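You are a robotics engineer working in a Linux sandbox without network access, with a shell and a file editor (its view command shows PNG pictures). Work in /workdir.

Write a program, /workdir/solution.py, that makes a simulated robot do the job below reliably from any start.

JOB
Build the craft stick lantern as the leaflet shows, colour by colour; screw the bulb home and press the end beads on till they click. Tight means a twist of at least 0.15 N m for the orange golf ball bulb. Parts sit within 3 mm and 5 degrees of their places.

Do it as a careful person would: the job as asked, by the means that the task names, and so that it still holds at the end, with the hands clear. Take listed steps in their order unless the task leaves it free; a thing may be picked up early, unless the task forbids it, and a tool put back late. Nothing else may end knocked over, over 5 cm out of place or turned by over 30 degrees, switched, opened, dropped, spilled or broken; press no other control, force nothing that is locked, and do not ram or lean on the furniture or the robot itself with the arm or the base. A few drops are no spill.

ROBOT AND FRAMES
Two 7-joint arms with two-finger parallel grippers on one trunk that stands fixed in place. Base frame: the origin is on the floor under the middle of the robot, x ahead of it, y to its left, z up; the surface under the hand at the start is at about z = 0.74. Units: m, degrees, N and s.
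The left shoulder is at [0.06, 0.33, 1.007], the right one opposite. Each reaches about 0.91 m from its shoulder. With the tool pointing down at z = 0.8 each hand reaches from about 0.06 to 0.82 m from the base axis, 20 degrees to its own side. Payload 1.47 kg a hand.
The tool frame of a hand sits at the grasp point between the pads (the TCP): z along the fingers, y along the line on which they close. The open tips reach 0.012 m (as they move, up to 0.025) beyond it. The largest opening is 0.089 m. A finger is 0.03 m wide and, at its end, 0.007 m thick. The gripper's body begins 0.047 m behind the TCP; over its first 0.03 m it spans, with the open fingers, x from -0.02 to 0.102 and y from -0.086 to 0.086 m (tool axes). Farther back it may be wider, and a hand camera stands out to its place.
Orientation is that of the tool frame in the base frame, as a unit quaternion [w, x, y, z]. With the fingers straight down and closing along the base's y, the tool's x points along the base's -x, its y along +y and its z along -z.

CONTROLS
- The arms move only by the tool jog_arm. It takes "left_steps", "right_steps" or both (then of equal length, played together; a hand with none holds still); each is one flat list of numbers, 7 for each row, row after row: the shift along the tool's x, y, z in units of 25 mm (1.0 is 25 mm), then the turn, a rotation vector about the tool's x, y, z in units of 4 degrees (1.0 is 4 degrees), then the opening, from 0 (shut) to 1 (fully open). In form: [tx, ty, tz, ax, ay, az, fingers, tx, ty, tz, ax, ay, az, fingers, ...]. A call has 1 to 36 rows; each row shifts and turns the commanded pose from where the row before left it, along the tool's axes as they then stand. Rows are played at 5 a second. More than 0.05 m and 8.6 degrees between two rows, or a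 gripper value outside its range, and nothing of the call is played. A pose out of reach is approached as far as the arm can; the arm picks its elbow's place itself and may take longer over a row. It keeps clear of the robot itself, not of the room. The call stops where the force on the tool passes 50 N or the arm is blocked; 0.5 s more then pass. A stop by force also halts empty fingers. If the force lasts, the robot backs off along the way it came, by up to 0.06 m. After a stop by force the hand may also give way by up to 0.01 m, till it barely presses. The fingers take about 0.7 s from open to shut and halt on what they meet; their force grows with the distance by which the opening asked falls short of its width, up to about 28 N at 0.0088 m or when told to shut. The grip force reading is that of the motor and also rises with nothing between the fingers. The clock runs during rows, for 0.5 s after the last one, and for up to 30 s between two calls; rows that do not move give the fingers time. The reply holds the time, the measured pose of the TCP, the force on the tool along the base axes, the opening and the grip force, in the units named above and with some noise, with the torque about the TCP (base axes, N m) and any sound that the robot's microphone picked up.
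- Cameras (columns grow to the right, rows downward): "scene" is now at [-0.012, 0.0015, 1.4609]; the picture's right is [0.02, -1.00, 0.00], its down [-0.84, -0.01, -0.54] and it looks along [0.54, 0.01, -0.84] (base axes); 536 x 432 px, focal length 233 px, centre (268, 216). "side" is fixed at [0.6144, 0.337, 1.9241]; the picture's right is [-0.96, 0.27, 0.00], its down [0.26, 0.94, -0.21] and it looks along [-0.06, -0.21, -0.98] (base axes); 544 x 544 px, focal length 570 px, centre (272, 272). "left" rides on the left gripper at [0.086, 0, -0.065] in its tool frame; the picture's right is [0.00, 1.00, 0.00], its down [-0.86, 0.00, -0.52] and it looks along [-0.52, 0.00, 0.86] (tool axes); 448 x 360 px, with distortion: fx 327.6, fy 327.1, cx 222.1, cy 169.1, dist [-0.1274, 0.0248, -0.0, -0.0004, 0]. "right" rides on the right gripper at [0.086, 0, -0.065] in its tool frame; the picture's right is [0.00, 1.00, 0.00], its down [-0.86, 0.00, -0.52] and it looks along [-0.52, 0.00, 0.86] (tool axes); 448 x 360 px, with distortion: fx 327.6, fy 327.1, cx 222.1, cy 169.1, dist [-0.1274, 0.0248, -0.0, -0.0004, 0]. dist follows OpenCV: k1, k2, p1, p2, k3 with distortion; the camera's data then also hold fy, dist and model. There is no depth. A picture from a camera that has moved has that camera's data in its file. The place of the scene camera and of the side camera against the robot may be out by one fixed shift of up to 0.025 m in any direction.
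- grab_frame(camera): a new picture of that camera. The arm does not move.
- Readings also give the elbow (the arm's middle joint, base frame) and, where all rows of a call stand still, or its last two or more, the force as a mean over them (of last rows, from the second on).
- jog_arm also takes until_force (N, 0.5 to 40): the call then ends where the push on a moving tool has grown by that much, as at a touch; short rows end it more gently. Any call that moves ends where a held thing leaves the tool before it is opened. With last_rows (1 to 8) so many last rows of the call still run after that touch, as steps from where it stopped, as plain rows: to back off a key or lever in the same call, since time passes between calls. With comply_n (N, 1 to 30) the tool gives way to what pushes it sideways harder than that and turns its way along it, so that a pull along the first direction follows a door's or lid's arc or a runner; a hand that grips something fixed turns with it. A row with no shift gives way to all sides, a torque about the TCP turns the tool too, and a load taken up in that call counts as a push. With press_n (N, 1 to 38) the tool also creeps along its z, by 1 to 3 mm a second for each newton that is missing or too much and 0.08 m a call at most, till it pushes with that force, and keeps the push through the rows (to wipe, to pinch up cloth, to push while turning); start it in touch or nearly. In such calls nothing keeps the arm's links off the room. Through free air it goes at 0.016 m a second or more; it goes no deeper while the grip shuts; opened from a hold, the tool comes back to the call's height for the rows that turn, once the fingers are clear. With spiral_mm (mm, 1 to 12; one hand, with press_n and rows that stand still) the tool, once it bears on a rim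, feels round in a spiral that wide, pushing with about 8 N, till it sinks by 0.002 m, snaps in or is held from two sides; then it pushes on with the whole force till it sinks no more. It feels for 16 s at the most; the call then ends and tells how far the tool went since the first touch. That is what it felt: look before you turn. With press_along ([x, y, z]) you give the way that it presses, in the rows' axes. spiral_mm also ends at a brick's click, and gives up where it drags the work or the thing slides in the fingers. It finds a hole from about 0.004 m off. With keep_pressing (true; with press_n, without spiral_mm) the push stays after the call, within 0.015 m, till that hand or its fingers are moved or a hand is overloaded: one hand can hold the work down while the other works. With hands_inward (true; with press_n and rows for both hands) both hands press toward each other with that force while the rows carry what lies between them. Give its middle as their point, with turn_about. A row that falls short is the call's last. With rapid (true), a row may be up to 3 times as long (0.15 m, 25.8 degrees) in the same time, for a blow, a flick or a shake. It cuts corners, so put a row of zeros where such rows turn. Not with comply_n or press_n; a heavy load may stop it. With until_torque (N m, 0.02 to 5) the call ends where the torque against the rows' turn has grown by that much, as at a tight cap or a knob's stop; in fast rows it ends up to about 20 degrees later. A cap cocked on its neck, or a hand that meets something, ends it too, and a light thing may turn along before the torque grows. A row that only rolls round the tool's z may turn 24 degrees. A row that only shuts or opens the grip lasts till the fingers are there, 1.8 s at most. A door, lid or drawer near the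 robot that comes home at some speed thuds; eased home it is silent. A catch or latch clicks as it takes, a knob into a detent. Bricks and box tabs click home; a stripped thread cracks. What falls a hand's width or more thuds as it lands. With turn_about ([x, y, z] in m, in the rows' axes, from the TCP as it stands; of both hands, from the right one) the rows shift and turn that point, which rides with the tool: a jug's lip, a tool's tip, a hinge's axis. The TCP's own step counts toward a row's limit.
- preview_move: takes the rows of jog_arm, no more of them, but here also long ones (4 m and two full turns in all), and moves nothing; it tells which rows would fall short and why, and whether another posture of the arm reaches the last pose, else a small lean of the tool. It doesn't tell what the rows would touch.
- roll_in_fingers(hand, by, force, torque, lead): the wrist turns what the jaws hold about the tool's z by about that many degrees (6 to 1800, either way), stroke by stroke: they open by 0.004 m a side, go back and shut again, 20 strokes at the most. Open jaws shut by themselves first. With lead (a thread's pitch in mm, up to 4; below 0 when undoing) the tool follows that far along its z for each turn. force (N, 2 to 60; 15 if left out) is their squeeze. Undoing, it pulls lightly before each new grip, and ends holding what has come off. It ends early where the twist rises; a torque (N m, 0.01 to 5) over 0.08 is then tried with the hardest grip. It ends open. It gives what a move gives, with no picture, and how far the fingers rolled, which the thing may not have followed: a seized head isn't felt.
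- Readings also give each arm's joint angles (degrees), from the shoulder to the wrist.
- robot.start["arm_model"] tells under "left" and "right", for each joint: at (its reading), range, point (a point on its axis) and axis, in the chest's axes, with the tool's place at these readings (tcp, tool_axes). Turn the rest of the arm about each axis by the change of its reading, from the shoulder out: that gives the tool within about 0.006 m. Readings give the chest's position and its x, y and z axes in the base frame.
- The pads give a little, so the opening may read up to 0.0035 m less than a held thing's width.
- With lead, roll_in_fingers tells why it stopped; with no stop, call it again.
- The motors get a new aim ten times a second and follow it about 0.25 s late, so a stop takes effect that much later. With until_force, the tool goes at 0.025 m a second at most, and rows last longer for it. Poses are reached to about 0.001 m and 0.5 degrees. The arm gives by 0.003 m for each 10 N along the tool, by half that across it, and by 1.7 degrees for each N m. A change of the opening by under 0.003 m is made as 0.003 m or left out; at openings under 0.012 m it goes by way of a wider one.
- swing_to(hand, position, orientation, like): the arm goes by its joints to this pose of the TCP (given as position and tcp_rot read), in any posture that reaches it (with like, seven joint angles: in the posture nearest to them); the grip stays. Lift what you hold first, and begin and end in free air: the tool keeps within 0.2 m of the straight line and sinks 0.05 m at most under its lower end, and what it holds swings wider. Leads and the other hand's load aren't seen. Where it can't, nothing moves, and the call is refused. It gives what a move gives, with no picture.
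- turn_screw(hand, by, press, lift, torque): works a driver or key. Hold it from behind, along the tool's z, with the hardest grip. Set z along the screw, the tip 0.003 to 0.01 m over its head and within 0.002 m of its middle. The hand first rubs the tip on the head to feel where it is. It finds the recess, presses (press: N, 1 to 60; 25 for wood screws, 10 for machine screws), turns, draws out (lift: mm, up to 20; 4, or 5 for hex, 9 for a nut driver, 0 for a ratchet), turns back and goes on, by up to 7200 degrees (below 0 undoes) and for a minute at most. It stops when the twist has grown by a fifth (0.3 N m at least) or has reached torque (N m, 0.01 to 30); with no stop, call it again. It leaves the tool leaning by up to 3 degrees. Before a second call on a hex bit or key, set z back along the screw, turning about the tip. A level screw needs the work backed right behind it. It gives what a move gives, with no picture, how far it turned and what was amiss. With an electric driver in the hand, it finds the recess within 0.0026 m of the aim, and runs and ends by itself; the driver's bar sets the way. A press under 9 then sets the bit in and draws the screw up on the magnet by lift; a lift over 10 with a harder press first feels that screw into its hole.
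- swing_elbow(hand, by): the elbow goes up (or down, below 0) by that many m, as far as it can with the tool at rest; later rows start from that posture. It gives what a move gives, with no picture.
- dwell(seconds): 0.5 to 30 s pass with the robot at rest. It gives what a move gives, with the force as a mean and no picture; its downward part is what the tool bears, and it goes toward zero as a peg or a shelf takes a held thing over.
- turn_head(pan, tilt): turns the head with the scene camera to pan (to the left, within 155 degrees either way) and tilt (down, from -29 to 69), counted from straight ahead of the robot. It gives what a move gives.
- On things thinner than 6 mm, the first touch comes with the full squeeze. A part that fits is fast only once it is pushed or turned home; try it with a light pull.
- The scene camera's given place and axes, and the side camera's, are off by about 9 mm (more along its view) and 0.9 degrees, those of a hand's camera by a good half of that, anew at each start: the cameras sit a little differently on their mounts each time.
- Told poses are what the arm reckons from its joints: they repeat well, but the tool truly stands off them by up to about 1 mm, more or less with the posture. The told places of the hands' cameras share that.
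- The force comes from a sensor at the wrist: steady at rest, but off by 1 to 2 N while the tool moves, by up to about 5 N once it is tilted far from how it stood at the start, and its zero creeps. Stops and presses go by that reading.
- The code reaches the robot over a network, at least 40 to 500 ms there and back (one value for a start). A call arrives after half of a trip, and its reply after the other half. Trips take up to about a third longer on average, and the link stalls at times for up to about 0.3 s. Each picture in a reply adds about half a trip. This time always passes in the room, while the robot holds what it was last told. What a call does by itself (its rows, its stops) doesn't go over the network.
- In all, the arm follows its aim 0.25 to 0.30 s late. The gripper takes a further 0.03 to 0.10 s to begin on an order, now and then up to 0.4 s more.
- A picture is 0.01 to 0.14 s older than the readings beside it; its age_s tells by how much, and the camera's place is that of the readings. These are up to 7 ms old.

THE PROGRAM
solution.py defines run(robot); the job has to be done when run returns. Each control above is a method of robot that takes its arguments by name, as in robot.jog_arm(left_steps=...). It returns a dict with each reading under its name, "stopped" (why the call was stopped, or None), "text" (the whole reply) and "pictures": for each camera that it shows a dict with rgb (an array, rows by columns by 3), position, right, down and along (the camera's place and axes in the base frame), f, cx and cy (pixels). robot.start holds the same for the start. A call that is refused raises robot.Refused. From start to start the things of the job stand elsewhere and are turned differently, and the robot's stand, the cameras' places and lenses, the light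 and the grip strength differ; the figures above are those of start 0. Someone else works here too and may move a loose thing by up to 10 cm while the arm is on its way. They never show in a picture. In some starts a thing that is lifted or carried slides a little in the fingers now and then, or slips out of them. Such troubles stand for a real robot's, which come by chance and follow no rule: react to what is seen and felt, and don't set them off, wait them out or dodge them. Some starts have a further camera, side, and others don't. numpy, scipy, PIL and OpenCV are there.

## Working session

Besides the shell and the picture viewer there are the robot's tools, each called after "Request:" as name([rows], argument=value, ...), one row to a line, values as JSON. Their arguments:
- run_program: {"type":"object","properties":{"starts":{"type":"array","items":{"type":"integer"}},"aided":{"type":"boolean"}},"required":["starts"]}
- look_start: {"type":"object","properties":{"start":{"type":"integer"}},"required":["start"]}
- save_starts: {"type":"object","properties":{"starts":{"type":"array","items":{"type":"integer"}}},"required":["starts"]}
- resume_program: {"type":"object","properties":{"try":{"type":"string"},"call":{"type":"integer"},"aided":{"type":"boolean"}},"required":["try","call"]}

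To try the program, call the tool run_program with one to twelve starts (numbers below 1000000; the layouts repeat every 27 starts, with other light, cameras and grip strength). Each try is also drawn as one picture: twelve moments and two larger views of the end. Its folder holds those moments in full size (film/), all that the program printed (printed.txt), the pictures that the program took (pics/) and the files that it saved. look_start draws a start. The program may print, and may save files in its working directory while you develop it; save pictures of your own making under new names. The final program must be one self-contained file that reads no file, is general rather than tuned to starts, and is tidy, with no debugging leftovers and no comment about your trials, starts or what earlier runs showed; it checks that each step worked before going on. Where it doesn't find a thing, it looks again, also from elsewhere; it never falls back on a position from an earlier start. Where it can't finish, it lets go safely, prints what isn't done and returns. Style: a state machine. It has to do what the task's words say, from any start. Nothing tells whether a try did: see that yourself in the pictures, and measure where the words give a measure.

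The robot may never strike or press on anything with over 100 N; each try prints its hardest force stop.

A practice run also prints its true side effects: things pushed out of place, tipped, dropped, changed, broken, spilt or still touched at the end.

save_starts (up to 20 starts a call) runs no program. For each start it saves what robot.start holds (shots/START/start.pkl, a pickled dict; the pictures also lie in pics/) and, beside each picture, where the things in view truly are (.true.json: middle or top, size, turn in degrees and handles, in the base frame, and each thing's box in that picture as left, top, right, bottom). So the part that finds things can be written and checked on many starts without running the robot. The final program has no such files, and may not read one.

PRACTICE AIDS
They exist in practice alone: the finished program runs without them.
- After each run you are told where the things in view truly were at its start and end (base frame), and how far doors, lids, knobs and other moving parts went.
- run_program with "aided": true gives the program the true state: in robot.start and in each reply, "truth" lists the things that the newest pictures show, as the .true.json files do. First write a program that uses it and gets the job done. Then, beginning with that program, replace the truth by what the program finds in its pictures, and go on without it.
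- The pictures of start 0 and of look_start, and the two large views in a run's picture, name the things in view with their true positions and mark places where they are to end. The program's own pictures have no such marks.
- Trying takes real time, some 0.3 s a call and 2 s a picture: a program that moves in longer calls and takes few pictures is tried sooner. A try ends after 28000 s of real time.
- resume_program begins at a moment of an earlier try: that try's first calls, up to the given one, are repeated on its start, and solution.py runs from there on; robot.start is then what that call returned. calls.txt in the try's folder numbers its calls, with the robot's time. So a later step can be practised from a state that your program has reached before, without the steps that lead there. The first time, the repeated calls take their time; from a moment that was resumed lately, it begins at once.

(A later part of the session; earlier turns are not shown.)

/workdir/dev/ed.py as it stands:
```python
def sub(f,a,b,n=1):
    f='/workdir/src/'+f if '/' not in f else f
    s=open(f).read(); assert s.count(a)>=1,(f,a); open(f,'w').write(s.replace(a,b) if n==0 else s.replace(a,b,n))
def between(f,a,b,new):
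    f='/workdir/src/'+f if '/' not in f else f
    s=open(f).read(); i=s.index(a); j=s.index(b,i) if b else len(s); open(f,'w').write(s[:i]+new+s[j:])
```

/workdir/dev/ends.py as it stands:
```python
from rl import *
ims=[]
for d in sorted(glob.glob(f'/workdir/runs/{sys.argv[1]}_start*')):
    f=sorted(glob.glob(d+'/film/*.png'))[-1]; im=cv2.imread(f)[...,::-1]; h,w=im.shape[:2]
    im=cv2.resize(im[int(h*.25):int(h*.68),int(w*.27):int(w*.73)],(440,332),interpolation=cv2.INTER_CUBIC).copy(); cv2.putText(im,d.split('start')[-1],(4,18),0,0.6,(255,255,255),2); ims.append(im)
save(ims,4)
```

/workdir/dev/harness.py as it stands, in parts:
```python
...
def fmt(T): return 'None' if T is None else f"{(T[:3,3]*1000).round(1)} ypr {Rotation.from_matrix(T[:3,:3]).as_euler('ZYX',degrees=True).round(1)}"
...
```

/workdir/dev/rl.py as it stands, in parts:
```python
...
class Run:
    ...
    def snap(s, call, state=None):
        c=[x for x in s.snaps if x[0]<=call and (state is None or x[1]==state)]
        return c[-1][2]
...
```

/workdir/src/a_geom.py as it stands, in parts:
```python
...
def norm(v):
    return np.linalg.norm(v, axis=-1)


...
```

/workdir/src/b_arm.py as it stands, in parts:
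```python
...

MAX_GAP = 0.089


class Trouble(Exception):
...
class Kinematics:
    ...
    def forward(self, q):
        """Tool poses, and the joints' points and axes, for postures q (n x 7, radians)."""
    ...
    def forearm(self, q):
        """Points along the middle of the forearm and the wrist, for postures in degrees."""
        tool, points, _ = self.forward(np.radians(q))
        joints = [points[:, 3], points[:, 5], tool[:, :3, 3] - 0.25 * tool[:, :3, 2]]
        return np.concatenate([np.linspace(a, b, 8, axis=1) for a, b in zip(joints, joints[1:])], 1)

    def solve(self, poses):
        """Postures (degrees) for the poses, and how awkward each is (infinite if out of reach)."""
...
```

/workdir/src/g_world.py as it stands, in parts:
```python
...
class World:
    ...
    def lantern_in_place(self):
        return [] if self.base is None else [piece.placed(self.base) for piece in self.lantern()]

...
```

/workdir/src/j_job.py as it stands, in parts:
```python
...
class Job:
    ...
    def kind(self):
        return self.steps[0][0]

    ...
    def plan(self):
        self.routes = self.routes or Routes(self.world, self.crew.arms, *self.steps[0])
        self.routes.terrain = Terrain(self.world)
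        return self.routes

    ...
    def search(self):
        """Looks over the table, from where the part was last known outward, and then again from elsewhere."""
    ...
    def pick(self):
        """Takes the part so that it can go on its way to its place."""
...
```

```bash
cd /workdir; awk '/^[0-9]+ /{n=$1} n>=868 && n<=940' runs/035_start10016/trace.txt | grep -v grab_ | cut -c1-330; cd dev; python ends.py 035
```

```text
868 jog_a right=10 until=3 t=1529.3 r p[0.6232, -0.2459, 0.7784] z[-0.23  0.12 -0.97] F[0.1, 0.6, -0.1] T[-0.09, 0.03, 0.01] g 0.0187 J[10 42 -5 88 13 64 28]
869 jog_a right=1 t=1530.4 r p[0.6233, -0.246, 0.7786] z[-0.23  0.12 -0.97] F[0.1, 0.4, -0.1] T[-0.06, 0.03, -0.01] g 0.0289 J[10 42 -5 88 13 64 28]
870 jog_a right=2 t=1531.7 r p[0.6266, -0.2475, 0.7903] z[-0.23  0.12 -0.97] F[0.2, 0.3, -0.3] T[-0.04, 0.05, -0.02] g 0.0289 J[ 9 41 -6 87 13 66 28]
871 jog_a right=5 t=1533.5 r p[0.6262, -0.247, 0.8402] z[-0.22  0.13 -0.97] F[0.2, 0.4, -0.4] T[-0.05, 0.05, -0.01] g 0.0289 J[10 37 -6 85 12 71 29]
== inspect bead call 871 t 1533.5 tries 1
872 jog_a right=1 t=1535.4 r p[0.6261, -0.2469, 0.8397] z[-0.23  0.12 -0.97] F[0.1, 0.5, -0.3] T[-0.07, 0.03, -0.01] g 0.0697 J[10 37 -6 85 12 71 29]
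873 swing  t=1537.4 r p[0.6073, -0.2403, 0.8629] z[ 0.2  -0.   -0.98] F[0.6, -0.4, -0.7] T[0.07, 0.07, -0.02] g 0.0697 J[ 10  16   0 118  -4  35  13]
874 jog_a right=1 t=1538.4 r p[0.6078, -0.2404, 0.8631] z[ 0.2  -0.   -0.98] F[0.6, -0.3, -0.8] T[0.04, 0.07, -0.02] g 0.0697 J[ 10  16   0 118  -4  35  13]
876 swing  t=1541.6 r p[0.5969, -0.1999, 0.8495] z[ 0.26 -0.21 -0.94] F[0.9, -0.2, -0.8] T[0.0, 0.09, -0.04] g 0.0697 J[ 22  18  -4 118 -26  36 -28]
877 jog_a right=1 t=1542.7 r p[0.5968, -0.2005, 0.8492] z[ 0.26 -0.21 -0.94] F[0.6, -0.1, -0.8] T[-0.01, 0.07, -0.04] g 0.0697 J[ 22  18  -4 118 -26  36 -28]
879 swing  t=1546.7 r p[0.5971, -0.2722, 0.8554] z[ 0.26  0.21 -0.94] F[0.7, -0.5, -0.5] T[0.09, 0.09, 0.02] g 0.0697 J[  2  13   2 125  24  27  50]
880 jog_a right=1 t=1547.7 r p[0.5972, -0.272, 0.8552] z[ 0.26  0.21 -0.94] F[0.8, -0.5, -0.6] T[0.1, 0.1, 0.02] g 0.0697 J[  2  13   2 125  23  27  50]
  part [ 624.8 -242.   757. ] ypr [144.4  89.5  -3.3] axis [-0.85  0.53  0.01]
== pick bead call 881 t 1547.7 tries 1
  pickplan [ 0.617 -0.237  0.757] 3.1 left True [ 0.73 -0.46 -0.51]
882 swing  t=1552.3 r p[0.4406, -0.3502, 1.2989] z[ 0.42  0.   -0.91] F[0.8, -0.7, -0.8] T[0.09, 0.06, 0.02] g 0.0697 J[ -3 -26  -1  94   2  87  -4]
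883 swing  t=1555.5 l p[0.6964, 0.0839, 1.1171] z[ 0.57 -0.26 -0.78] F[0.3, -1.0, -0.6] T[0.08, -0.01, 0.07] g 0.07 J[ 34  14 -14  92   9  36   5]
884 swing  t=1557.6 l p[0.6069, -0.2299, 0.8872] z[ 0.73 -0.46 -0.51] F[0.7, -0.4, -1.0] T[-0.04, -0.04, -0.02] g 0.07 J[ 72  54 -30  90  17 -15  14]
885 jog_a left_=3 t=1559.2 l p[0.612, -0.2395, 0.8603] z[ 0.74 -0.48 -0.47] F[0.6, -0.3, -0.6] T[-0.02, -0.02, -0.02] g 0.07 J[ 70  59 -28  86  18 -19  15] STOP stopped in row 3 (left hand): the arm was blocked (forearm on something outside); the commanded pose is now the measured one | the left forearm leant on something, up to
!! pick the left hand did not get through: stopped in row 3 (left hand): the arm was blocked (forearm on something outside); the commanded pose is now the measured one
== recover bead call 885 t 1559.2 tries 2
886 jog_a left_=1 t=1560.3 l p[0.612, -0.2394, 0.8603] z[ 0.74 -0.48 -0.47] F[0.7, -0.3, -0.6] T[-0.02, -0.02, -0.02] g 0.07 J[ 70  59 -28  86  18 -19  15] | the left forearm leant on something, up to 5 N | hardest press of base, trunk or arm so far: 56 N | stops so far: 1
== take_stock bead call 886 t 1560.3 tries 2
887 jog_a left_=1 t=1561.3 l p[0.612, -0.2394, 0.8603] z[ 0.74 -0.48 -0.47] F[0.6, -0.2, -0.6] T[-0.02, -0.01, -0.03] g 0.07 J[ 70  59 -28  86  18 -19  15] | the left forearm leant on something, up to 5 N | hardest press of base, trunk or arm so far: 56 N | stops so far: 1
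== choose bead call 888 t 1561.3 tries 2
== inspect bead call 888 t 1561.3 tries 2
889 jog_a left_=2 t=1565.0 l p[0.6126, -0.2403, 0.919] z[ 0.74 -0.48 -0.47] F[0.5, -0.6, -0.9] T[-0.02, -0.06, 0.02] g 0.07 J[ 72  53 -31  88  17 -14  14] | the left forearm leant on something, up to 5 N | hardest press of base, trunk or arm so far: 56 N | stops so far: 1
890 swing  t=1567.1 l p[0.6121, -0.2006, 0.8566] z[ 0.18 -0.4  -0.9 ] F[0.4, -0.3, 0.0] T[0.04, 0.06, -0.02] g 0.07 J[39 51  5 69 10 37 10] | hardest press of base, trunk or arm so far: 56 N | stops so far: 1
891 jog_a left_=1 t=1568.0 l p[0.612, -0.2007, 0.8561] z[ 0.18 -0.4  -0.9 ] F[0.3, -0.5, 0.0] T[0.06, 0.05, -0.01] g 0.07 J[39 51  5 69 10 37 10] | hardest press of base, trunk or arm so far: 56 N | stops so far: 1
893 swing  t=1570.8 l p[0.5797, -0.2328, 0.8551] z[ 0.43 -0.18 -0.89] F[-0.1, -0.7, -0.7] T[0.07, -0.04, 0.04] g 0.07 J[ 53  51  -6  69 -14  36  -3] | hardest press of base, trunk or arm so far: 56 N | stops so far: 1
894 jog_a left_=1 t=1571.8 l p[0.5796, -0.2328, 0.8552] z[ 0.43 -0.18 -0.89] F[0.2, -0.5, -0.2] T[0.05, 0.0, 0.02] g 0.07 J[ 53  51  -6  69 -14  36  -3] | hardest press of base, trunk or arm so far: 56 N | stops so far: 1
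896 swing  t=1575.2 l p[0.5908, -0.2156, 0.8531] z[ 0.35 -0.18 -0.92] F[0.1, -0.8, -0.4] T[0.09, 0.02, 0.04] g 0.07 J[50 52 -4 67 -8 40 54] | hardest press of base, trunk or arm so far: 56 N | stops so far: 1
897 swing  t=1577.3 l p[0.5977, -0.2014, 0.853] z[ 0.26 -0.21 -0.94] F[0.4, -0.7, -0.4] T[0.07, 0.05, 0.02] g 0.07 J[ 46  52  -1  65  -2  44 112] | hardest press of base, trunk or arm so far: 56 N | stops so far: 1
898 jog_a left_=1 t=1578.3 l p[0.5979, -0.2013, 0.8531] z[ 0.26 -0.21 -0.94] F[0.4, -0.8, -0.2] T[0.09, 0.07, 0.02] g 0.07 J[ 46  52  -1  65  -2  44 112] | hardest press of base, trunk or arm so far: 56 N | stops so far: 1
  part [ 625.5 -241.9  757.1] ypr [147.8  89.7  -2.1] axis [-0.87  0.5   0.01]
== pick bead call 899 t 1578.3 tries 2
  pickplan [ 0.618 -0.237  0.757] 7.8 left True [ 0.75 -0.43 -0.5 ]
900 swing  t=1582.4 l p[0.5883, -0.2404, 0.8171] z[ 0.47 -0.37 -0.8 ] F[0.4, -0.4, -0.8] T[0.01, 0.01, 0.0] g 0.07 J[ 60  54 -16  79  12  13  61] | hardest press of base, trunk or arm so far: 56 N | stops so far: 1
901 swing  t=1584.4 l p[0.5949, -0.2184, 0.8562] z[ 0.74 -0.44 -0.51] F[0.3, -0.3, -0.8] T[-0.03, -0.05, 0.01] g 0.07 J[ 74  56 -29  93  26 -18   9] | hardest press of base, trunk or arm so far: 56 N | stops so far: 1
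902 jog_a left_=2 t=1585.8 l p[0.6046, -0.2348, 0.848] z[ 0.75 -0.45 -0.49] F[1.0, -1.8, 1.9] T[0.23, 0.27, 0.12] g 0.07 J[ 72  60 -29  87  26 -18  10] STOP stopped in row 2 (left hand): the arm was blocked (forearm on something outside); the commanded pose is now the measured one | the left forearm leant on something, up to 47 
!! pick the left hand did not get through: stopped in row 2 (left hand): the arm was blocked (forearm on something outside); the commanded pose is now the measured one
== recover bead call 902 t 1585.8 tries 3
903 jog_a left_=1 t=1586.7 l p[0.604, -0.2383, 0.8518] z[ 0.74 -0.46 -0.49] F[0.5, -0.5, -1.2] T[-0.03, -0.08, 0.0] g 0.07 J[ 72  60 -29  87  26 -18  10] | hardest press of base, trunk or arm so far: 56 N | stops so far: 2
== take_stock bead call 903 t 1586.7 tries 3
904 jog_a left_=1 t=1587.8 l p[0.604, -0.2384, 0.8519] z[ 0.74 -0.46 -0.49] F[0.6, -0.5, -1.1] T[-0.03, -0.06, 0.0] g 0.07 J[ 72  60 -29  87  26 -18  10] | hardest press of base, trunk or arm so far: 56 N | stops so far: 2
== choose bead call 905 t 1587.8 tries 3
== inspect bead call 905 t 1587.8 tries 3
906 swing  t=1591.3 l p[0.5775, -0.2042, 0.8497] z[ 0.51 -0.29 -0.81] F[0.4, -0.8, -0.8] T[0.06, 0.01, 0.03] g 0.07 J[ 56  44 -12  90 -16  14  70] | hardest press of base, trunk or arm so far: 56 N | stops so far: 2
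907 jog_a left_=1 t=1592.2 l p[0.5776, -0.2044, 0.8494] z[ 0.51 -0.29 -0.81] F[0.2, -0.4, -0.6] T[0.03, -0.01, 0.02] g 0.07 J[ 56  44 -12  89 -16  14  70] | hardest press of base, trunk or arm so far: 56 N | stops so far: 2
909 swing  t=1596.2 l p[0.5562, -0.2309, 0.8438] z[ 0.57 -0.22 -0.79] F[0.5, -0.8, -0.6] T[0.07, 0.02, 0.04] g 0.07 J[ 61  46 -14  85 -29  20 -15] | hardest press of base, trunk or arm so far: 56 N | stops so far: 2
910 jog_a left_=1 t=1597.2 l p[0.5563, -0.231, 0.8441] z[ 0.57 -0.22 -0.79] F[0.4, -0.9, -0.7] T[0.09, 0.0, 0.05] g 0.07 J[ 61  46 -14  85 -29  20 -15] | hardest press of base, trunk or arm so far: 56 N | stops so far: 2
912 swing  t=1601.3 l p[0.4397, 0.35, 1.3003] z[ 0.42  0.   -0.91] F[-0.4, -0.6, -0.5] T[0.08, -0.06, 0.05] g 0.07 J[ -3 -26   0  94   1  87  -4] | hardest press of base, trunk or arm so far: 56 N | stops so far: 2
913 swing  t=1604.5 r p[0.6131, -0.2351, 0.8636] z[ 0.16 -0.11 -0.98] F[0.6, -0.1, -0.9] T[-0.01, 0.06, -0.04] g 0.0697 J[ 14  19  -2 112 -11  41  51] | hardest press of base, trunk or arm so far: 56 N | stops so far: 2
914 jog_a right=1 t=1605.4 r p[0.6133, -0.235, 0.8635] z[ 0.16 -0.11 -0.98] F[0.6, -0.2, -0.8] T[0.0, 0.07, -0.03] g 0.0697 J[ 14  19  -2 112 -11  41  51] | hardest press of base, trunk or arm so far: 56 N | stops so far: 2
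  part [ 625.3 -242.   757.5] ypr [148.5  89.2  -1.4] axis [-0.87  0.5   0.01]
== pick bead call 915 t 1605.4 tries 3
  pickplan [ 0.618 -0.237  0.758] 11.6 right False [ 0.14 -0.08 -0.99]
916 swing  t=1617.7 r p[0.6103, -0.2332, 0.8454] z[ 0.15 -0.09 -0.98] F[0.6, -0.1, -0.6] T[0.01, 0.08, -0.03] g 0.0697 J[ 14  21  -2 113 -10  39 -40] | hardest press of base, trunk or arm so far: 56 N | stops so far: 2
917 swing  t=1620.5 r p[0.6066, -0.2312, 0.8275] z[ 0.14 -0.08 -0.99] F[0.8, -0.3, -0.7] T[0.03, 0.1, -0.03] g 0.0697 J[  11   22    1  114  -11   37 -130] | hardest press of base, trunk or arm so far: 56 N | stops so far: 2
918 jog_a right=1 t=1621.9 r p[0.6066, -0.2313, 0.8275] z[ 0.13 -0.08 -0.99] F[0.7, -0.2, -0.6] T[0.02, 0.09, -0.04] g 0.0303 J[  11   22    1  114  -11   37 -130] | hardest press of base, trunk or arm so far: 56 N | stops so far: 2
919 jog_a right=1 t=1622.8 r p[0.6066, -0.2313, 0.8275] z[ 0.13 -0.08 -0.99] F[0.6, -0.2, -0.6] T[0.01, 0.08, -0.03] g 0.0303 J[  11   22    1  114  -11   37 -130] | hardest press of base, trunk or arm so far: 56 N | stops so far: 2
921 jog_a right=1 t=1624.4 r p[0.6064, -0.2312, 0.8153] z[ 0.13 -0.08 -0.99] F[0.7, -0.1, -0.6] T[0.01, 0.09, -0.04] g 0.0303 J[  11   24    1  114  -11   36 -130] | hardest press of base, trunk or arm so far: 56 N | stops so far: 2
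922 jog_a right=8 until=4 t=1626.8 r p[0.6064, -0.2311, 0.7767] z[ 0.13 -0.08 -0.99] F[0.6, 0.0, -0.6] T[-0.01, 0.08, -0.04] g 0.0303 J[  11   28    0  115  -12   31 -128] | hardest press of base, trunk or arm so far: 56 N | stops so far: 2
923 jog_a right=1 t=1627.7 r p[0.6065, -0.231, 0.777] z[ 0.13 -0.08 -0.99] F[0.6, -0.1, -0.6] T[0.0, 0.08, -0.03] g 0.0303 J[  11   28    0  115  -12   31 -128] | hardest press of base, trunk or arm so far: 56 N | stops so far: 2
925 jog_a right=1 t=1629.5 r p[0.6065, -0.231, 0.777] z[ 0.13 -0.08 -0.99] F[0.5, -0.2, -0.5] T[0.02, 0.08, -0.04] g 0.019 J[  11   28    0  115  -12   31 -128] | hardest press of base, trunk or arm so far: 56 N | stops so far: 2
926 jog_a right=5 t=1631.3 r p[0.6067, -0.2313, 0.8272] z[ 0.13 -0.08 -0.99] F[0.6, -0.2, -0.9] T[0.01, 0.07, -0.03] g 0.019 J[  10   22    2  114  -11   37 -130] | hardest press of base, trunk or arm so far: 56 N | stops so far: 2
927 jog_a right=1 t=1632.3 r p[0.6067, -0.2313, 0.8269] z[ 0.13 -0.08 -0.99] F[0.5, -0.1, -0.8] T[0.01, 0.07, -0.03] g 0.019 J[  10   22    2  114  -11   37 -130] | hardest press of base, trunk or arm so far: 56 N | stops so far: 2
  held [-18.7  -0.   22.6] ypr [   0.8  -78.7 -179.4] world [ 625.8 -242.3  807.5] ypr [148.4  87.7  -0.3] rel [-186.6  211.2   67.1] ypr [-12.8  87.7   0.1]
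== route bead call 928 t 1632.3 tries 3
  choice 8.6 [345.5 136.2 767.7] ypr [ 48.2 -63.7 177. ]
== set_down bead call 928 t 1632.3 tries 3
929 swing  t=1636.6 r p[0.5405, 0.0042, 1.0389] z[ 0.64  0.37 -0.67] F[1.1, -1.8, -0.8] T[0.22, 0.03, 0.2] g 0.019 J[ -4  -4  37 131 -12   5 -44] | hardest press of base, trunk or arm so far: 56 N | stops so far: 2
930 swing  t=1640.0 r p[0.345, 0.1361, 0.9982] z[ 0.64  0.63 -0.44] F[1.0, -2.2, -0.3] T[0.17, 0.04, 0.29] g 0.019 J[-29 -30  85 149 -10 -28  39] | hardest press of base, trunk or arm so far: 56 N | stops so far: 2
931 jog_a right=10 t=1642.8 r p[0.3461, 0.1357, 0.8081] z[ 0.63  0.63 -0.44] F[1.2, -2.0, -0.4] T[0.16, 0.05, 0.29] g 0.019 J[-61 -62 124 144   5 -54  53] | hardest press of base, trunk or arm so far: 56 N | stops so far: 2
932 jog_a right=10 until=3 t=1645.6 r p[0.3456, 0.1363, 0.7681] z[ 0.63  0.63 -0.44] F[1.0, -2.0, -0.1] T[0.14, 0.05, 0.27] g 0.0187 J[-64 -67 131 140  11 -56  52] | hardest press of base, trunk or arm so far: 56 N | stops so far: 2
933 jog_a right=1 t=1646.8 r p[0.3456, 0.1364, 0.7682] z[ 0.63  0.63 -0.44] F[1.2, -1.9, -0.2] T[0.14, 0.06, 0.26] g 0.0292 J[-64 -67 131 140  11 -56  52] | hardest press of base, trunk or arm so far: 56 N | stops so far: 2
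934 jog_a right=2 t=1648.0 r p[0.3387, 0.1284, 0.7732] z[ 0.63  0.63 -0.44] F[1.2, -1.9, -0.3] T[0.16, 0.05, 0.28] g 0.0292 J[-63 -66 131 142  11 -57  52] | hardest press of base, trunk or arm so far: 56 N | stops so far: 2
935 jog_a right=5 t=1649.8 r p[0.3382, 0.1283, 0.8229] z[ 0.63  0.63 -0.44] F[1.1, -2.2, -0.2] T[0.17, 0.05, 0.3] g 0.0292 J[-60 -57 124 147   6 -53  49] | hardest press of base, trunk or arm so far: 56 N | stops so far: 2
== inspect bead call 935 t 1649.8 tries 4
936 jog_a right=1 t=1651.7 r p[0.3382, 0.1286, 0.8231] z[ 0.63  0.63 -0.44] F[1.1, -2.2, -0.2] T[0.17, 0.05, 0.29] g 0.0697 J[-60 -57 124 147   6 -53  49] | hardest press of base, trunk or arm so far: 56 N | stops so far: 2
937 swing  t=1654.3 r p[0.3287, 0.1848, 1.1433] z[ 0.6   0.73 -0.33] F[0.8, -2.0, -0.2] T[0.12, 0.02, 0.27] g 0.0697 J[ -2 -21  62 136   4 -15  38] | hardest press of base, trunk or arm so far: 56 N | stops so far: 2
938 swing  t=1656.4 r p[0.3568, 0.1259, 0.8532] z[ 0.13  0.26 -0.96] F[0.5, -0.4, -0.6] T[0.08, 0.07, 0.0] g 0.0697 J[ 56  14   0 126   5  24  25] | hardest press of base, trunk or arm so far: 56 N | stops so far: 2
939 jog_a right=1 t=1657.5 r p[0.3566, 0.1262, 0.8537] z[ 0.13  0.26 -0.96] F[0.5, -0.5, -0.5] T[0.08, 0.07, 0.01] g 0.0697 J[ 56  14   0 126   4  24  25] | hardest press of base, trunk or arm so far: 56 N | stops so far: 2
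```

```bash
cd /workdir; grep -n "^885\|^902" runs/035_start10016/trace.txt | cut -c150-700; grep -l "leant" runs/*/trace.txt; cd dev; cat > t73.py <<'E'
from rl import *
r=Run('035_start10016')
job=r.job(881,'pick')
a=job.crew.left
for J in ([72,54,-30,90,17,-15,14],[70,59,-28,86,18,-19,15],[74,56,-29,93,26,-18,9],[72,60,-29,87,26,-18,10]):
    T,P,A=a.kin.forward(np.radians([J]))
    print(J,'\n',P[0].round(3).tolist(),T[0,:3,3].round(3))
    print(a.kin.solve(T))
print(job.world.base[:3,3])
E
python t73.py
```

```text
18 -19  15] STOP stopped in row 3 (left hand): the arm was blocked (forearm on something outside); the commanded pose is now the measured one | the left forearm leant on something, up to 56 N | hardest press of base, trunk or arm so far: 56 N | stops so far: 1
18  10] STOP stopped in row 2 (left hand): the arm was blocked (forearm on something outside); the commanded pose is now the measured one | the left forearm leant on something, up to 47 N | hardest press of base, trunk or arm so far: 56 N | stops so far: 2
runs/035_start10016/trace.txt
[72, 54, -30, 90, 17, -15, 14] 
 [[0.06, 0.33, 1.007], [0.06, 0.33, 1.007], [0.133, 0.105, 1.179], [0.166, 0.087, 1.142], [0.403, -0.085, 0.948], [0.403, -0.085, 0.948], [0.494, -0.166, 0.963]] [ 0.603 -0.236  0.888]
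(array([[ 71.8173,  53.9513, -29.4633,  89.8622,  18.4233, -15.0307,  12.3636]]), array([0.6117]))
[70, 59, -28, 86, 18, -19, 15] 
 [[0.06, 0.33, 1.007], [0.06, 0.33, 1.007], [0.146, 0.094, 1.158], [0.177, 0.08, 1.118], [0.408, -0.091, 0.916], [0.408, -0.091, 0.916], [0.497, -0.173, 0.936]] [ 0.607 -0.247  0.867]
(array([[ 68.4445,  58.5858, -24.1241,  85.0045,  25.0646, -19.359 ,   5.8081]]), array([0.4413]))
[74, 56, -29, 93, 26, -18, 9] 
 [[0.06, 0.33, 1.007], [0.06, 0.33, 1.007], [0.127, 0.096, 1.171], [0.158, 0.079, 1.133], [0.38, -0.085, 0.915], [0.38, -0.085, 0.915], [0.479, -0.157, 0.929]] [ 0.589 -0.223  0.851]
(array([[ 74.2351,  56.0564, -29.6295,  93.2321,  24.4503, -17.9532,  10.8027]]), array([0.6225]))
[72, 60, -29, 87, 26, -18, 10] 
 [[0.06, 0.33, 1.007], [0.06, 0.33, 1.007], [0.138, 0.089, 1.153], [0.17, 0.075, 1.114], [0.397, -0.094, 0.905], [0.397, -0.094, 0.905], [0.494, -0.167, 0.923]] [ 0.606 -0.234  0.85 ]
(array([[ 72.03  ,  59.9968, -29.1382,  87.0785,  25.5434, -18.0055,  10.5033]]), array([0.6112]))
[0.5154 0.017  0.7405]
```

View /workdir/dev/v.png

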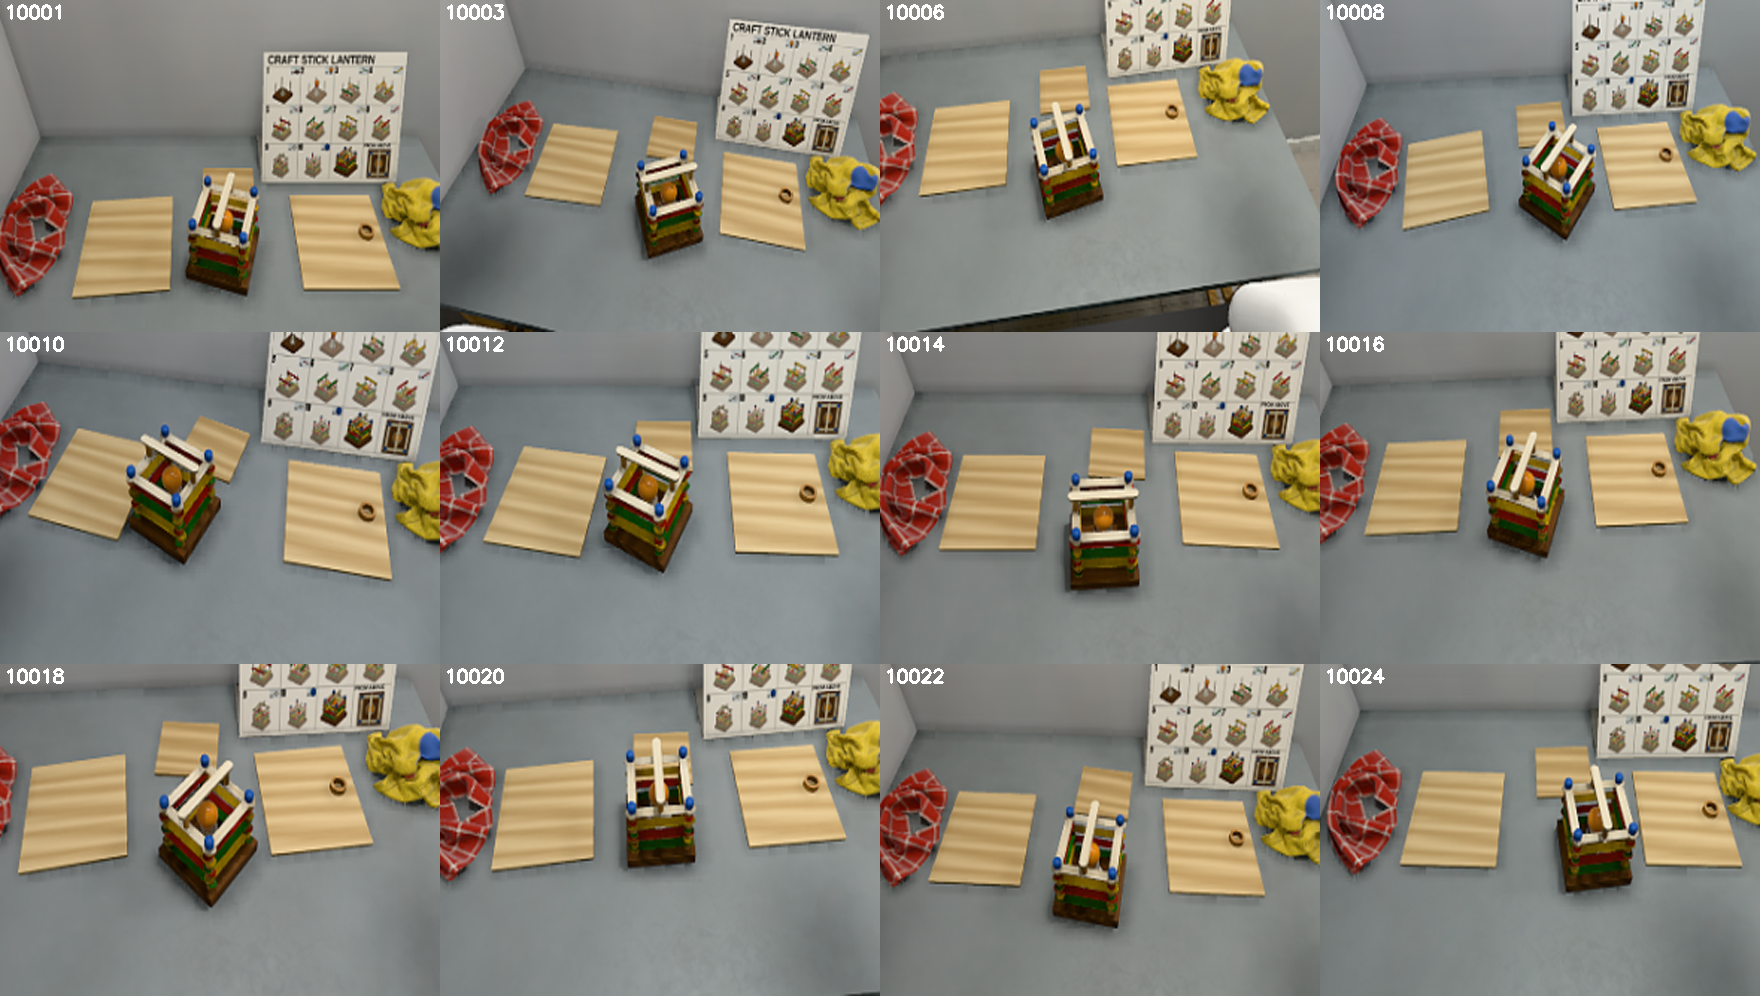

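```bash
cd /workdir/dev; cat > t73.py <<'E'
from rl import *
r=Run('035_start10016')
job=r.job(881,'pick')
pts=np.vstack([p.points for p in job.world.lantern_in_place()])
a=job.crew.left
for J in ([72,54,-30,90,17,-15,14],[70,59,-28,86,18,-19,15],[74,56,-29,93,26,-18,9],[72,60,-29,87,26,-18,10]):
    T,P,A=a.kin.forward(np.radians([J]))
    w=P[0,5]; ax=A[0,5]; fd=A[0,4]; third=np.cross(ax,fd)
    L=(pts-w)@np.array([fd,ax,third]).T
    k=norm(L).argmin()
    print(J,'axis',ax.round(2),'fd',fd.round(2),'nearest lantern (fd,ax,third)',L[k].round(3),pts[k].round(3))
    for s in (1,-1):
        print(s,[round(float(norm(pts-(w+s*0.075*ax+b*fd)).min()),3) for b in (0,-0.05,-0.1,-0.15)])
for a in job.crew.arms: print(a.name,a.kin.forward(np.radians([[0,15,0,100,0,55,0]]))[2].round(2))
for c in (871,881,899,915,941): print(c, fmt(r.snap(c)['world']['base']))
E
python t73.py; grep -n "  base" ../runs/035_start10016/trace.txt | tail -14 | cut -c1-90
```

```text
[72, 54, -30, 90, 17, -15, 14] axis [0.63 0.75 0.22] fd [-0.63  0.33  0.7 ] nearest lantern (fd,ax,third) [-0.042  0.051 -0.058] [ 0.435 -0.028  0.89 ]
1 [0.072, 0.056, 0.032, 0.013]
-1 [0.144, 0.134, 0.14, 0.154]
[70, 59, -28, 86, 18, -19, 15] axis [0.63 0.75 0.21] fd [-0.62  0.32  0.72] nearest lantern (fd,ax,third) [-0.016  0.059 -0.04 ] [ 0.436 -0.029  0.89 ]
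1 [0.042, 0.047, 0.029, 0.015]
-1 [0.137, 0.136, 0.145, 0.156]
[74, 56, -29, 93, 26, -18, 9] axis [0.57 0.81 0.13] fd [-0.59  0.29  0.75] nearest lantern (fd,ax,third) [-0.035  0.073 -0.017] [ 0.433 -0.027  0.887]
1 [0.034, 0.013, 0.043, 0.032]
-1 [0.15, 0.143, 0.146, 0.155]
[72, 60, -29, 87, 26, -18, 10] axis [0.58 0.8  0.14] fd [-0.61  0.31  0.73] nearest lantern (fd,ax,third) [-0.027  0.064 -0.032] [ 0.433 -0.034  0.873]
1 [0.024, 0.031, 0.042, 0.017]
-1 [0.146, 0.145, 0.152, 0.164]
left [[[ 0.    0.   -1.  ]
  [-0.    1.    0.  ]
  [-0.26 -0.   -0.97]
  [-0.    1.   -0.  ]
  [-0.91 -0.    0.42]
  [-0.    1.    0.  ]
  [-0.17 -0.    0.98]]]
right [[[ 0.    0.    1.  ]
  [-0.    1.    0.  ]
  [ 0.26  0.    0.97]
  [-0.    1.    0.  ]
  [ 0.91  0.   -0.42]
  [-0.    1.   -0.  ]
  [ 0.17  0.   -0.98]]]
871 [515.4  17.  740.5] ypr [161.59  -0.    -0.02]
881 [515.4  17.  740.5] ypr [161.59  -0.    -0.02]
899 [515.4  17.  740.5] ypr [161.59  -0.    -0.02]
915 [515.4  17.  740.5] ypr [161.59  -0.    -0.02]
941 [515.4  17.  740.5] ypr [161.59  -0.    -0.02]
965:  base [520.8  20.  739.3] ypr [161.  -0.   0.] sc 0.27 brown:231/0.83 china:23/0.91 c
1025:  base [520.8  20.6 741.4] ypr [161.   0.   0.] sc 0.36 blue:51/0.84 brown:41/0.98 ch
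1030:  base [520.8  20.4 740.8] ypr [160.9   0.   -0.1] sc 0.32 blue:51/0.75 brown:101/0.9
1046:  base [520.8  20.6 740.7] ypr [161.   0.  -0.] sc 0.37 brown:52/0.92 china:20/1.00 c
1052:  base [520.4  20.9 740.2] ypr [161.1  -0.   -0.1] sc 0.34 brown:90/0.79 china:62/0.9
1142:  base [519.6  20.8 740.3] ypr [160.6   0.    0. ] sc 0.34 blue:87/0.62 china:9/1.00 
1147:  base [518.9  20.4 741.2] ypr [161.   -0.1   0. ] sc 0.26 blue:104/0.78 brown:133/0.
1210:  base [515.4  17.8 741.7] ypr [161.6   0.   -0. ] sc 0.33 blue:94/0.98 brown:43/1.00
1215:  base [515.5  17.7 741.4] ypr [161.6  -0.   -0.1] sc 0.28 blue:94/0.84 brown:45/1.00
1227:  base [515.4  17.  740.5] ypr [161.6  -0.   -0. ] sc 0.34 cream:410/0.76 foot:41/0.4
1406:  base [518.   22.9 741.5] ypr [160.2  -0.   -0. ] sc 0.37 blue:49/0.92 brown:37/1.00
1411:  base [517.9  23.  741.2] ypr [160.2  -0.   -0.1] sc 0.29 blue:49/0.98 brown:117/0.4
1423:  base [517.4  22.9 740.1] ypr [160.3  -0.   -0. ] sc 0.30 blue:21/0.95 brown:70/0.21
1429:  base [517.5  22.7 740. ] ypr [160.2  -0.   -0. ] sc 0.29 blue:83/0.93 brown:167/0.4
```

```bash
cd /workdir; grep -c "broke the call" runs/*/trace.txt | grep -v ":0"; cat > dev/t74.py <<'E'
import re,glob,numpy as np
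for f in sorted(glob.glob('/workdir/runs/03[0-5]_*/trace.txt')):
    J=[]
    for l in open(f):
        m=re.search(r'^(\d+) .* J\[([^]]*)\]',l)
        if m: J.append([int(m.group(1))]+[int(x) for x in m.group(2).split()])
    J=np.array(J); q3=np.abs(J[:,3])
    print(f.split('/')[3], 'q3max',q3.max(),'at',J[q3.argmax(),0],'n>60',(q3>60).sum(),'n>75',(q3>75).sum())
E
python dev/t74.py
```

```text
runs/024_start40/trace.txt:2
runs/035_start10016/trace.txt:2
030_start1012 q3max 41 at 103 n>60 0 n>75 0
030_start2012 q3max 39 at 241 n>60 0 n>75 0
030_start3012 q3max 54 at 852 n>60 0 n>75 0
030_start4013 q3max 38 at 513 n>60 0 n>75 0
030_start5013 q3max 48 at 276 n>60 0 n>75 0
030_start6016 q3max 60 at 28 n>60 0 n>75 0
030_start7016 q3max 37 at 509 n>60 0 n>75 0
030_start8017 q3max 47 at 30 n>60 0 n>75 0
030_start9017 q3max 55 at 28 n>60 0 n>75 0
031_start3012 q3max 33 at 474 n>60 0 n>75 0
032_start3012 q3max 33 at 474 n>60 0 n>75 0
033_start80 q3max 54 at 27 n>60 0 n>75 0
033_start83 q3max 119 at 192 n>60 6 n>75 4
033_start85 q3max 147 at 178 n>60 6 n>75 4
033_start88 q3max 60 at 30 n>60 0 n>75 0
034_start101 q3max 37 at 116 n>60 0 n>75 0
034_start90 q3max 31 at 89 n>60 0 n>75 0
034_start93 q3max 54 at 30 n>60 0 n>75 0
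034_start95 q3max 41 at 321 n>60 0 n>75 0
034_start97 q3max 57 at 27 n>60 0 n>75 0
034_start99 q3max 50 at 356 n>60 0 n>75 0
035_start10001 q3max 42 at 28 n>60 0 n>75 0
035_start10003 q3max 41 at 103 n>60 0 n>75 0
035_start10006 q3max 56 at 27 n>60 0 n>75 0
035_start10008 q3max 33 at 466 n>60 0 n>75 0
035_start10010 q3max 39 at 597 n>60 0 n>75 0
035_start10012 q3max 38 at 255 n>60 0 n>75 0
035_start10014 q3max 53 at 592 n>60 0 n>75 0
035_start10016 q3max 131 at 932 n>60 8 n>75 7
035_start10018 q3max 46 at 532 n>60 0 n>75 0
035_start10020 q3max 44 at 819 n>60 0 n>75 0
035_start10022 q3max 58 at 27 n>60 0 n>75 0
035_start10024 q3max 64 at 700 n>60 4 n>75 0
```

```bash
cd /workdir; awk '/^[0-9]+ /{n=$1} n>=170 && n<=186' runs/033_start85/trace.txt | grep -v grab_ | sed -E 's/ F\[[^]]*\] T\[[^]]*\]//' | cut -c1-200; grep -B6 -A6 "REFUSED the controller" runs/024_start40/trace.txt | cut -c1-220
```

```text
170 jog_a right=1 t=307.5 r p[0.4483, -0.1053, 1.0817] z[-0.46  0.55 -0.7 ] g 0.0339 J[  9   7   0  97  39 101 -32]
172 jog_a right=2 t=308.7 r p[0.4334, -0.0935, 1.06] z[-0.44  0.57 -0.69] g 0.0339 J[ 10   4   1 105  40  95 -36]
173 jog_a right=1 t=309.4 r p[0.4336, -0.0938, 1.0603] z[-0.44  0.57 -0.69] g 0.0339 J[ 10   4   1 105  40  95 -36]
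175 jog_a right=8 until=4 t=311.8 r p[0.421, -0.0768, 1.0396] z[-0.44  0.57 -0.7 ] g 0.0339 J[ 11   3   2 109  41  91 -36]
176 jog_a right=1 t=313.0 r p[0.4209, -0.0768, 1.0397] z[-0.44  0.57 -0.7 ] g 0.0179 J[ 11   3   2 109  41  91 -36]
177 jog_a left_=1 t=314.0 l p[0.4607, -0.0, 1.0414] z[ 0.45 -0.54 -0.71] g 0.0289 J[-97  22 134 141 -19  11 -89]
178 jog_a left_=6 t=315.8 l p[0.419, 0.049, 1.1045] z[ 0.45 -0.54 -0.71] g 0.0289 J[-108   40  147  144  -24   27  -86]
179 swing  t=318.4 l p[0.5279, 0.2114, 0.9441] z[ 0.06  0.03 -1.  ] g 0.0289 J[-53   5  70 119 -10  57 -46]
180 swing  t=321.3 l p[0.4409, 0.3492, 1.2994] z[ 0.43  0.   -0.9 ] g 0.0289 J[ -3 -26   0  95   1  86  -4]
181 jog_a right=1 t=322.1 r p[0.421, -0.0769, 1.0396] z[-0.44  0.57 -0.7 ] g 0.0179 J[ 11   3   2 109  41  91 -36]
  held [ 7.7  0.2 29.3] ypr [-179.7    1.7  180. ] world [ 414.   -55.5 1019.4] ypr [-138.7    1.   -45.8] rel [-41.1 118.7 278.1] ypr [ 92.9   1.1 -45.8]
== route red slat call 182 t 322.1 tries 5
  choice 7.4 [373.6 206.7 770.2] ypr [ 60.3  -1.7 179.9]
== set_down red slat call 182 t 322.1 tries 5
183 jog_a right=36 t=330.7 r p[0.4093, 0.1445, 0.9059] z[-0.1   0.03 -0.99] g 0.0179 J[42 28 11 90  1 65 -2]
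184 jog_a right=12 t=333.7 r p[0.3742, 0.2062, 0.81] z[ 0.01  0.02 -1.  ] g 0.0179 J[52 38 10 90 -8 51  4]
185 jog_a right=10 until=3 t=336.6 r p[0.375, 0.2065, 0.7704] z[ 0.01  0.03 -1.  ] g 0.0179 J[52 42 10 91 -9 46  5] STOP stopped in row 10 (right hand): the force on the tool changed by as much as was
186 jog_a right=1 t=337.6 r p[0.375, 0.2065, 0.7704] z[ 0.01  0.03 -1.  ] g 0.0277 J[52 42 10 91 -9 46  5]
  base [497.2  97.1 739.7] ypr [116.1   0.   -0. ] sc 0.42 brown:144/1.00 china:31/1.00 foot:50/0.78 green:262/0.76 orange:26/1.00 post:98/0.95 red:632/0.82 yellow:293/0.94
579 jog_a left_=3 t=1069.3 l p[0.4973, 0.0988, 0.9505] z[ 0.07 -0.16 -0.98] F[-0.2, 0.9, -0.6] T[-0.13, -0.04, -0.01] g 0.018 J[ 23   0   2 122   9  50 -43]
580 jog_a left_=10 until=7 t=1072.0 l p[0.4972, 0.0987, 0.9411] z[ 0.07 -0.16 -0.98] F[-0.2, 0.5, -0.2] T[-0.07, -0.04, -0.01] g 0.018 J[ 23   1   2 123   9  49 -44] STOP stopped in row 9 (left hand): the force on the to
581 jog_a left_=1 t=1073.1 l p[0.4972, 0.0987, 0.9413] z[ 0.07 -0.16 -0.98] F[-0.3, 0.4, -0.2] T[-0.06, -0.04, -0.01] g 0.018 J[ 23   1   2 123   9  49 -44]
582 grab_ camer=left
  held [-9.6  0.  61.1] ypr [   0.3  -10.4 -179.6] world [497.4  97.  879.5] ypr [-63.9   0.    0. ] rel [ -0.3  -0.2 139.8] ypr [-180.    0.    0.]
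583 jog_arm REFUSED the controller broke the call off; the robot may have moved
!! mount jog_arm was refused: the controller broke the call off; the robot may have moved
== recover handle frame call 583 t 1073.1 tries 1
584 jog_a left_=5 t=1096.5 l p[0.4959, 0.0997, 0.9639] z[ 0.07 -0.17 -0.98] F[-0.5, 0.1, -0.2] T[-0.02, -0.08, 0.0] g 0.018 J[ 22  -1   3 121   9  52 -45]
585 jog_a left_=1 t=1097.7 l p[0.496, 0.0994, 0.9634] z[ 0.07 -0.17 -0.98] F[-0.4, 0.2, -0.3] T[-0.03, -0.06, 0.0] g 0.018 J[ 22  -1   3 121   9  52 -45]
586 grab_ camer=left
  held [-9.6  0.1 60.7] ypr [   0.4  -10.6 -179.6] world [496.1  97.3 902. ] ypr [-64.9  -0.2  -0.2] rel [  0.5   0.8 162.3] ypr [179.   -0.2  -0.2]
```

```bash
cd /workdir; grep "spira" runs/*/trace.txt | sed -E 's/ J\[[^]]*\]//; s/ p\[[^]]*\]//; s/ T\[[^]]*\]//' | cut -c1-420 | tail -14
```

```text
runs/035_start10003/trace.txt:790 jog_a right=3 press=5 spira=3 t=1266.3 r z[ 0.26  0.23 -0.94] F[1.1, 0.1, 0.9] g 0.0187 STOP stopped in row 3 (right hand): it sank and bears again, or is held from two sides; the commanded pose is now the measured one | the right tool went since the first touch: [-0.0005, -0.0005, -0.0064]
runs/035_start10006/trace.txt:654 jog_a right=3 press=5 spira=3 t=1044.9 r z[ 0.01  0.01 -1.  ] F[-0.6, -0.5, 0.7] g 0.0189 STOP stopped in row 3 (right hand): it sank and bears again, or is held from two sides; the commanded pose is now the measured one | the right tool went since the first touch: [-0.0004, -0.0002, -0.006]
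runs/035_start10008/trace.txt:701 jog_a right=3 press=5 spira=3 t=1119.8 r z[ 0.01  0.01 -1.  ] F[-1.0, -0.1, 1.6] g 0.0183 STOP stopped in row 3 (right hand): it sank and bears again, or is held from two sides; the commanded pose is now the measured one | the right tool went since the first touch: [-0.0026, -0.0036, -0.0006]
runs/035_start10010/trace.txt:863 jog_a left_=3 press=5 spira=3 t=1515.0 l z[-0.08 -0.46 -0.88] F[0.2, -0.4, 3.6] g 0.0187 STOP stopped in row 3 (left hand): it sank and bears again, or is held from two sides; the commanded pose is now the measured one | the left tool went since the first touch: [-0.0006, 0.0004, -0.0065]
runs/035_start10014/trace.txt:109 jog_a right=3 press=5 spira=3 t=223.4 r z[-0.01 -0.03 -1.  ] F[0.5, -0.1, 0.9] g 0.0444 STOP stopped in row 3 (right hand): it sank and bears again, or is held from two sides; the commanded pose is now the measured one | the right tool went since the first touch: [-0.0009, -0.001, -0.0098]
runs/035_start10014/trace.txt:489 jog_a left_=3 press=5 spira=3 t=824.2 l z[ 0.17 -0.   -0.99] F[0.3, -0.2, 0.6] g 0.018 STOP stopped in row 3 (left hand): it sank and bears again, or is held from two sides; the commanded pose is now the measured one | the left tool went since the first touch: [-0.0001, 0.0006, -0.0516]
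runs/035_start10014/trace.txt:640 jog_a right=3 press=5 spira=3 t=1045.8 r z[-0.01 -0.01 -1.  ] F[-0.3, -0.3, 2.1] g 0.0184 STOP stopped in row 3 (right hand): it sank and bears again, or is held from two sides; the commanded pose is now the measured one | the right tool went since the first touch: [-0.0007, 0.0, -0.0054]
runs/035_start10016/trace.txt:631 jog_a right=3 press=5 spira=3 t=1089.8 r z[ 0.01  0.   -1.  ] F[0.1, -0.1, 0.7] g 0.0187 STOP stopped in row 3 (right hand): it sank and bears again, or is held from two sides; the commanded pose is now the measured one | the right tool went since the first touch: [-0.0004, -0.0005, -0.0063]
runs/035_start10016/trace.txt:693 jog_a right=3 press=5 spira=3 t=1184.2 r z[ 0.01  0.01 -1.  ] F[0.1, -0.1, 0.3] g 0.0187 STOP stopped in row 3 (right hand): it sank and bears again, or is held from two sides; the commanded pose is now the measured one | the right tool went since the first touch: [-0.0003, -0.0002, -0.0061]
runs/035_start10022/trace.txt:794 jog_a right=3 press=5 spira=3 t=1406.0 r z[ 0. -0. -1.] F[-0.7, 0.5, 1.3] g 0.0182 STOP stopped in row 3 (right hand): it sank and bears again, or is held from two sides; the commanded pose is now the measured one | the right tool went since the first touch: [-0.0007, -0.0005, -0.0064]
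runs/035_start10024/trace.txt:96 jog_a right=3 press=5 spira=3 t=179.6 r z[-0.29 -0.1  -0.95] F[-0.4, -0.3, 1.2] g 0.0439 STOP stopped in row 3 (right hand): it sank and bears again, or is held from two sides; the commanded pose is now the measured one | the right tool went since the first touch: [0.0002, 0.0001, -0.009]
runs/035_start10024/trace.txt:669 jog_a left_=3 press=5 spira=3 t=1188.6 l z[ 0.   -0.02 -1.  ] F[-0.4, 0.0, 0.4] g 0.0176 STOP stopped in row 3 (left hand): it sank and bears again, or is held from two sides; the commanded pose is now the measured one | the left tool went since the first touch: [-0.0003, 0.0006, -0.0382]
runs/035_start10024/trace.txt:857 jog_a right=3 press=5 spira=3 t=1457.4 r z[ 0.01  0.   -1.  ] F[0.9, 0.4, 1.5] g 0.0184 STOP stopped in row 3 (right hand): it sank and bears again, or is held from two sides; the commanded pose is now the measured one | the right tool went since the first touch: [-0.0008, -0.0003, -0.0066]
runs/035_start10024/trace.txt:972 jog_a right=3 press=5 spira=3 t=1612.1 r z[ 0.    0.01 -1.  ] F[0.7, 0.5, 1.2] g 0.0184 STOP stopped in row 3 (right hand): it sank and bears again, or is held from two sides; the commanded pose is now the measured one | the right tool went since the first touch: [-0.0007, -0.0003, -0.0064]
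```

```bash
cd /workdir/dev; cat > t75.py <<'E'
from rl import *
import sys,time
out=[]
for name in ('035_start10016','035_start10010','035_start10022','035_start10024','035_start10012'):
    r=Run(name)
    for n,state,d in r.snaps:
        if state=='pick' and (len(d['built'])>=11 or len(d['built'])<1):
            job=r.job(n,'pick'); t=time.time()
            c=job.plan().pick(job.part,[])
            out.append(f"{name[-5:]} {n} {job.kind.name} {c.cost:.1f} {c.arm and c.arm.name} {c.tool is not None and c.tool[:3,2].round(1)}")
open(sys.argv[1],'w').write('\n'.join(out)+'\n')
E
cat lib.py | head -20; time python t75.py before.txt >/dev/null
cat > e10.py <<'E'
from ed import *
sub('b_arm.py','''        """Points along the middle of the forearm and the wrist, for postures in degrees."""
        tool, points, _ = self.forward(np.radians(q))
        joints = [points[:, 3], points[:, 5], tool[:, :3, 3] - 0.25 * tool[:, :3, 2]]
        return np.concatenate([np.linspace(a, b, 8, axis=1) for a, b in zip(joints, joints[1:])], 1)
''','''        """Points along the middle of the forearm and round the wrist, which is thicker, for postures in degrees."""
        tool, points, _ = self.forward(np.radians(q))
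        joints = [points[:, 3], points[:, 5], tool[:, :3, 3] - 0.25 * tool[:, :3, 2]]
        lines = [np.linspace(a, b, 8, axis=1) for a, b in zip(joints, joints[1:])]
        return np.concatenate([*lines, points[:, 5, None] + WRIST_BULGE], 1)
''')
sub('b_arm.py','''MAX_GAP = 0.089
''','''MAX_GAP = 0.089
WRIST_BULGE = np.array([(0.04 * np.cos(a), 0.04 * np.sin(a), -0.025) for a in np.radians(range(0, 360, 60))])
''')
E
python e10.py; time python t75.py after.txt > /dev/null; wc -l before.txt; diff before.txt after.txt
```

```text
import glob,pickle,sys,json
sys.path.insert(0,'/workdir/dev')
for f in sorted(glob.glob('/workdir/src/*.py')): exec(compile(open(f).read(),f,'exec'))
np.set_printoptions(precision=4,suppress=True,linewidth=170)
from grid import grid
from truth import truth
def loadlog(run): return {e['name']:e for e in pickle.load(open(f'/workdir/runs/{run}/log.pkl','rb'))}
def loadpic(run,name):
    from PIL import Image
    p=json.load(open(f'/workdir/runs/{run}/pics/{name}.json')); p['rgb']=np.array(Image.open(f'/workdir/runs/{run}/pics/{name}.png').convert('RGB')); return p
def overlay(sh,items,scale=3,box=None):
    im=cv2.resize(sh.rgb.astype(np.uint8),None,fx=scale,fy=scale,interpolation=cv2.INTER_CUBIC)
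    m=cv2.resize(sh.hidden.astype(np.uint8),None,fx=scale,fy=scale,interpolation=0)
    im[(m-cv2.erode(m,np.ones((3,3))))>0]=(255,0,255)
    allp=[]
    for pieces,T in items:
        P,n,o=sh.edges(pieces,T)
        if not len(P): continue
        uv=sh.project(apply(T,P)); allp.append(uv)
        for u in uv: cv2.circle(im,tuple(np.round(((u+0.5)*scale-0.5)*16).astype(int)),12,(0,255,255),-1,cv2.LINE_AA,4)
56 before.txt
4c4
< 10016 569 handle frame 5.7 right [ 0.3  0.7 -0.7]
---
> 10016 569 handle frame 8.3 left [ 0.   0.1 -1. ]
10,13c10,13
< 10016 853 bead 14.3 right [ 0.9  0.  -0.5]
< 10016 881 bead 3.1 left [ 0.7 -0.5 -0.5]
< 10016 899 bead 2.8 left [ 0.7 -0.4 -0.5]
< 10016 915 bead 3.3 left [ 0.7 -0.4 -0.5]
---
> 10016 853 bead 15.2 right [ 0.8  0.  -0.6]
> 10016 881 bead 11.8 right [-0.  0. -1.]
> 10016 899 bead 12.1 left [ 0.3 -0.2 -0.9]
> 10016 915 bead 11.8 right [-0.  0. -1.]
24c24
< 10010 803 bead 13.9 right [ 0.9 -0.  -0.5]
---
> 10010 803 bead 15.7 right [ 0.8 -0.  -0.6]
27c27
< 10022 72 bulb 19.6 right [ 0.4 -0.  -0.9]
---
> 10022 72 bulb 20.3 right [ 0.4 -0.  -0.9]
real	2m36.552s
user	2m35.465s
sys	0m0.347s

real	3m52.827s
user	3m52.580s
sys	0m0.212s
```

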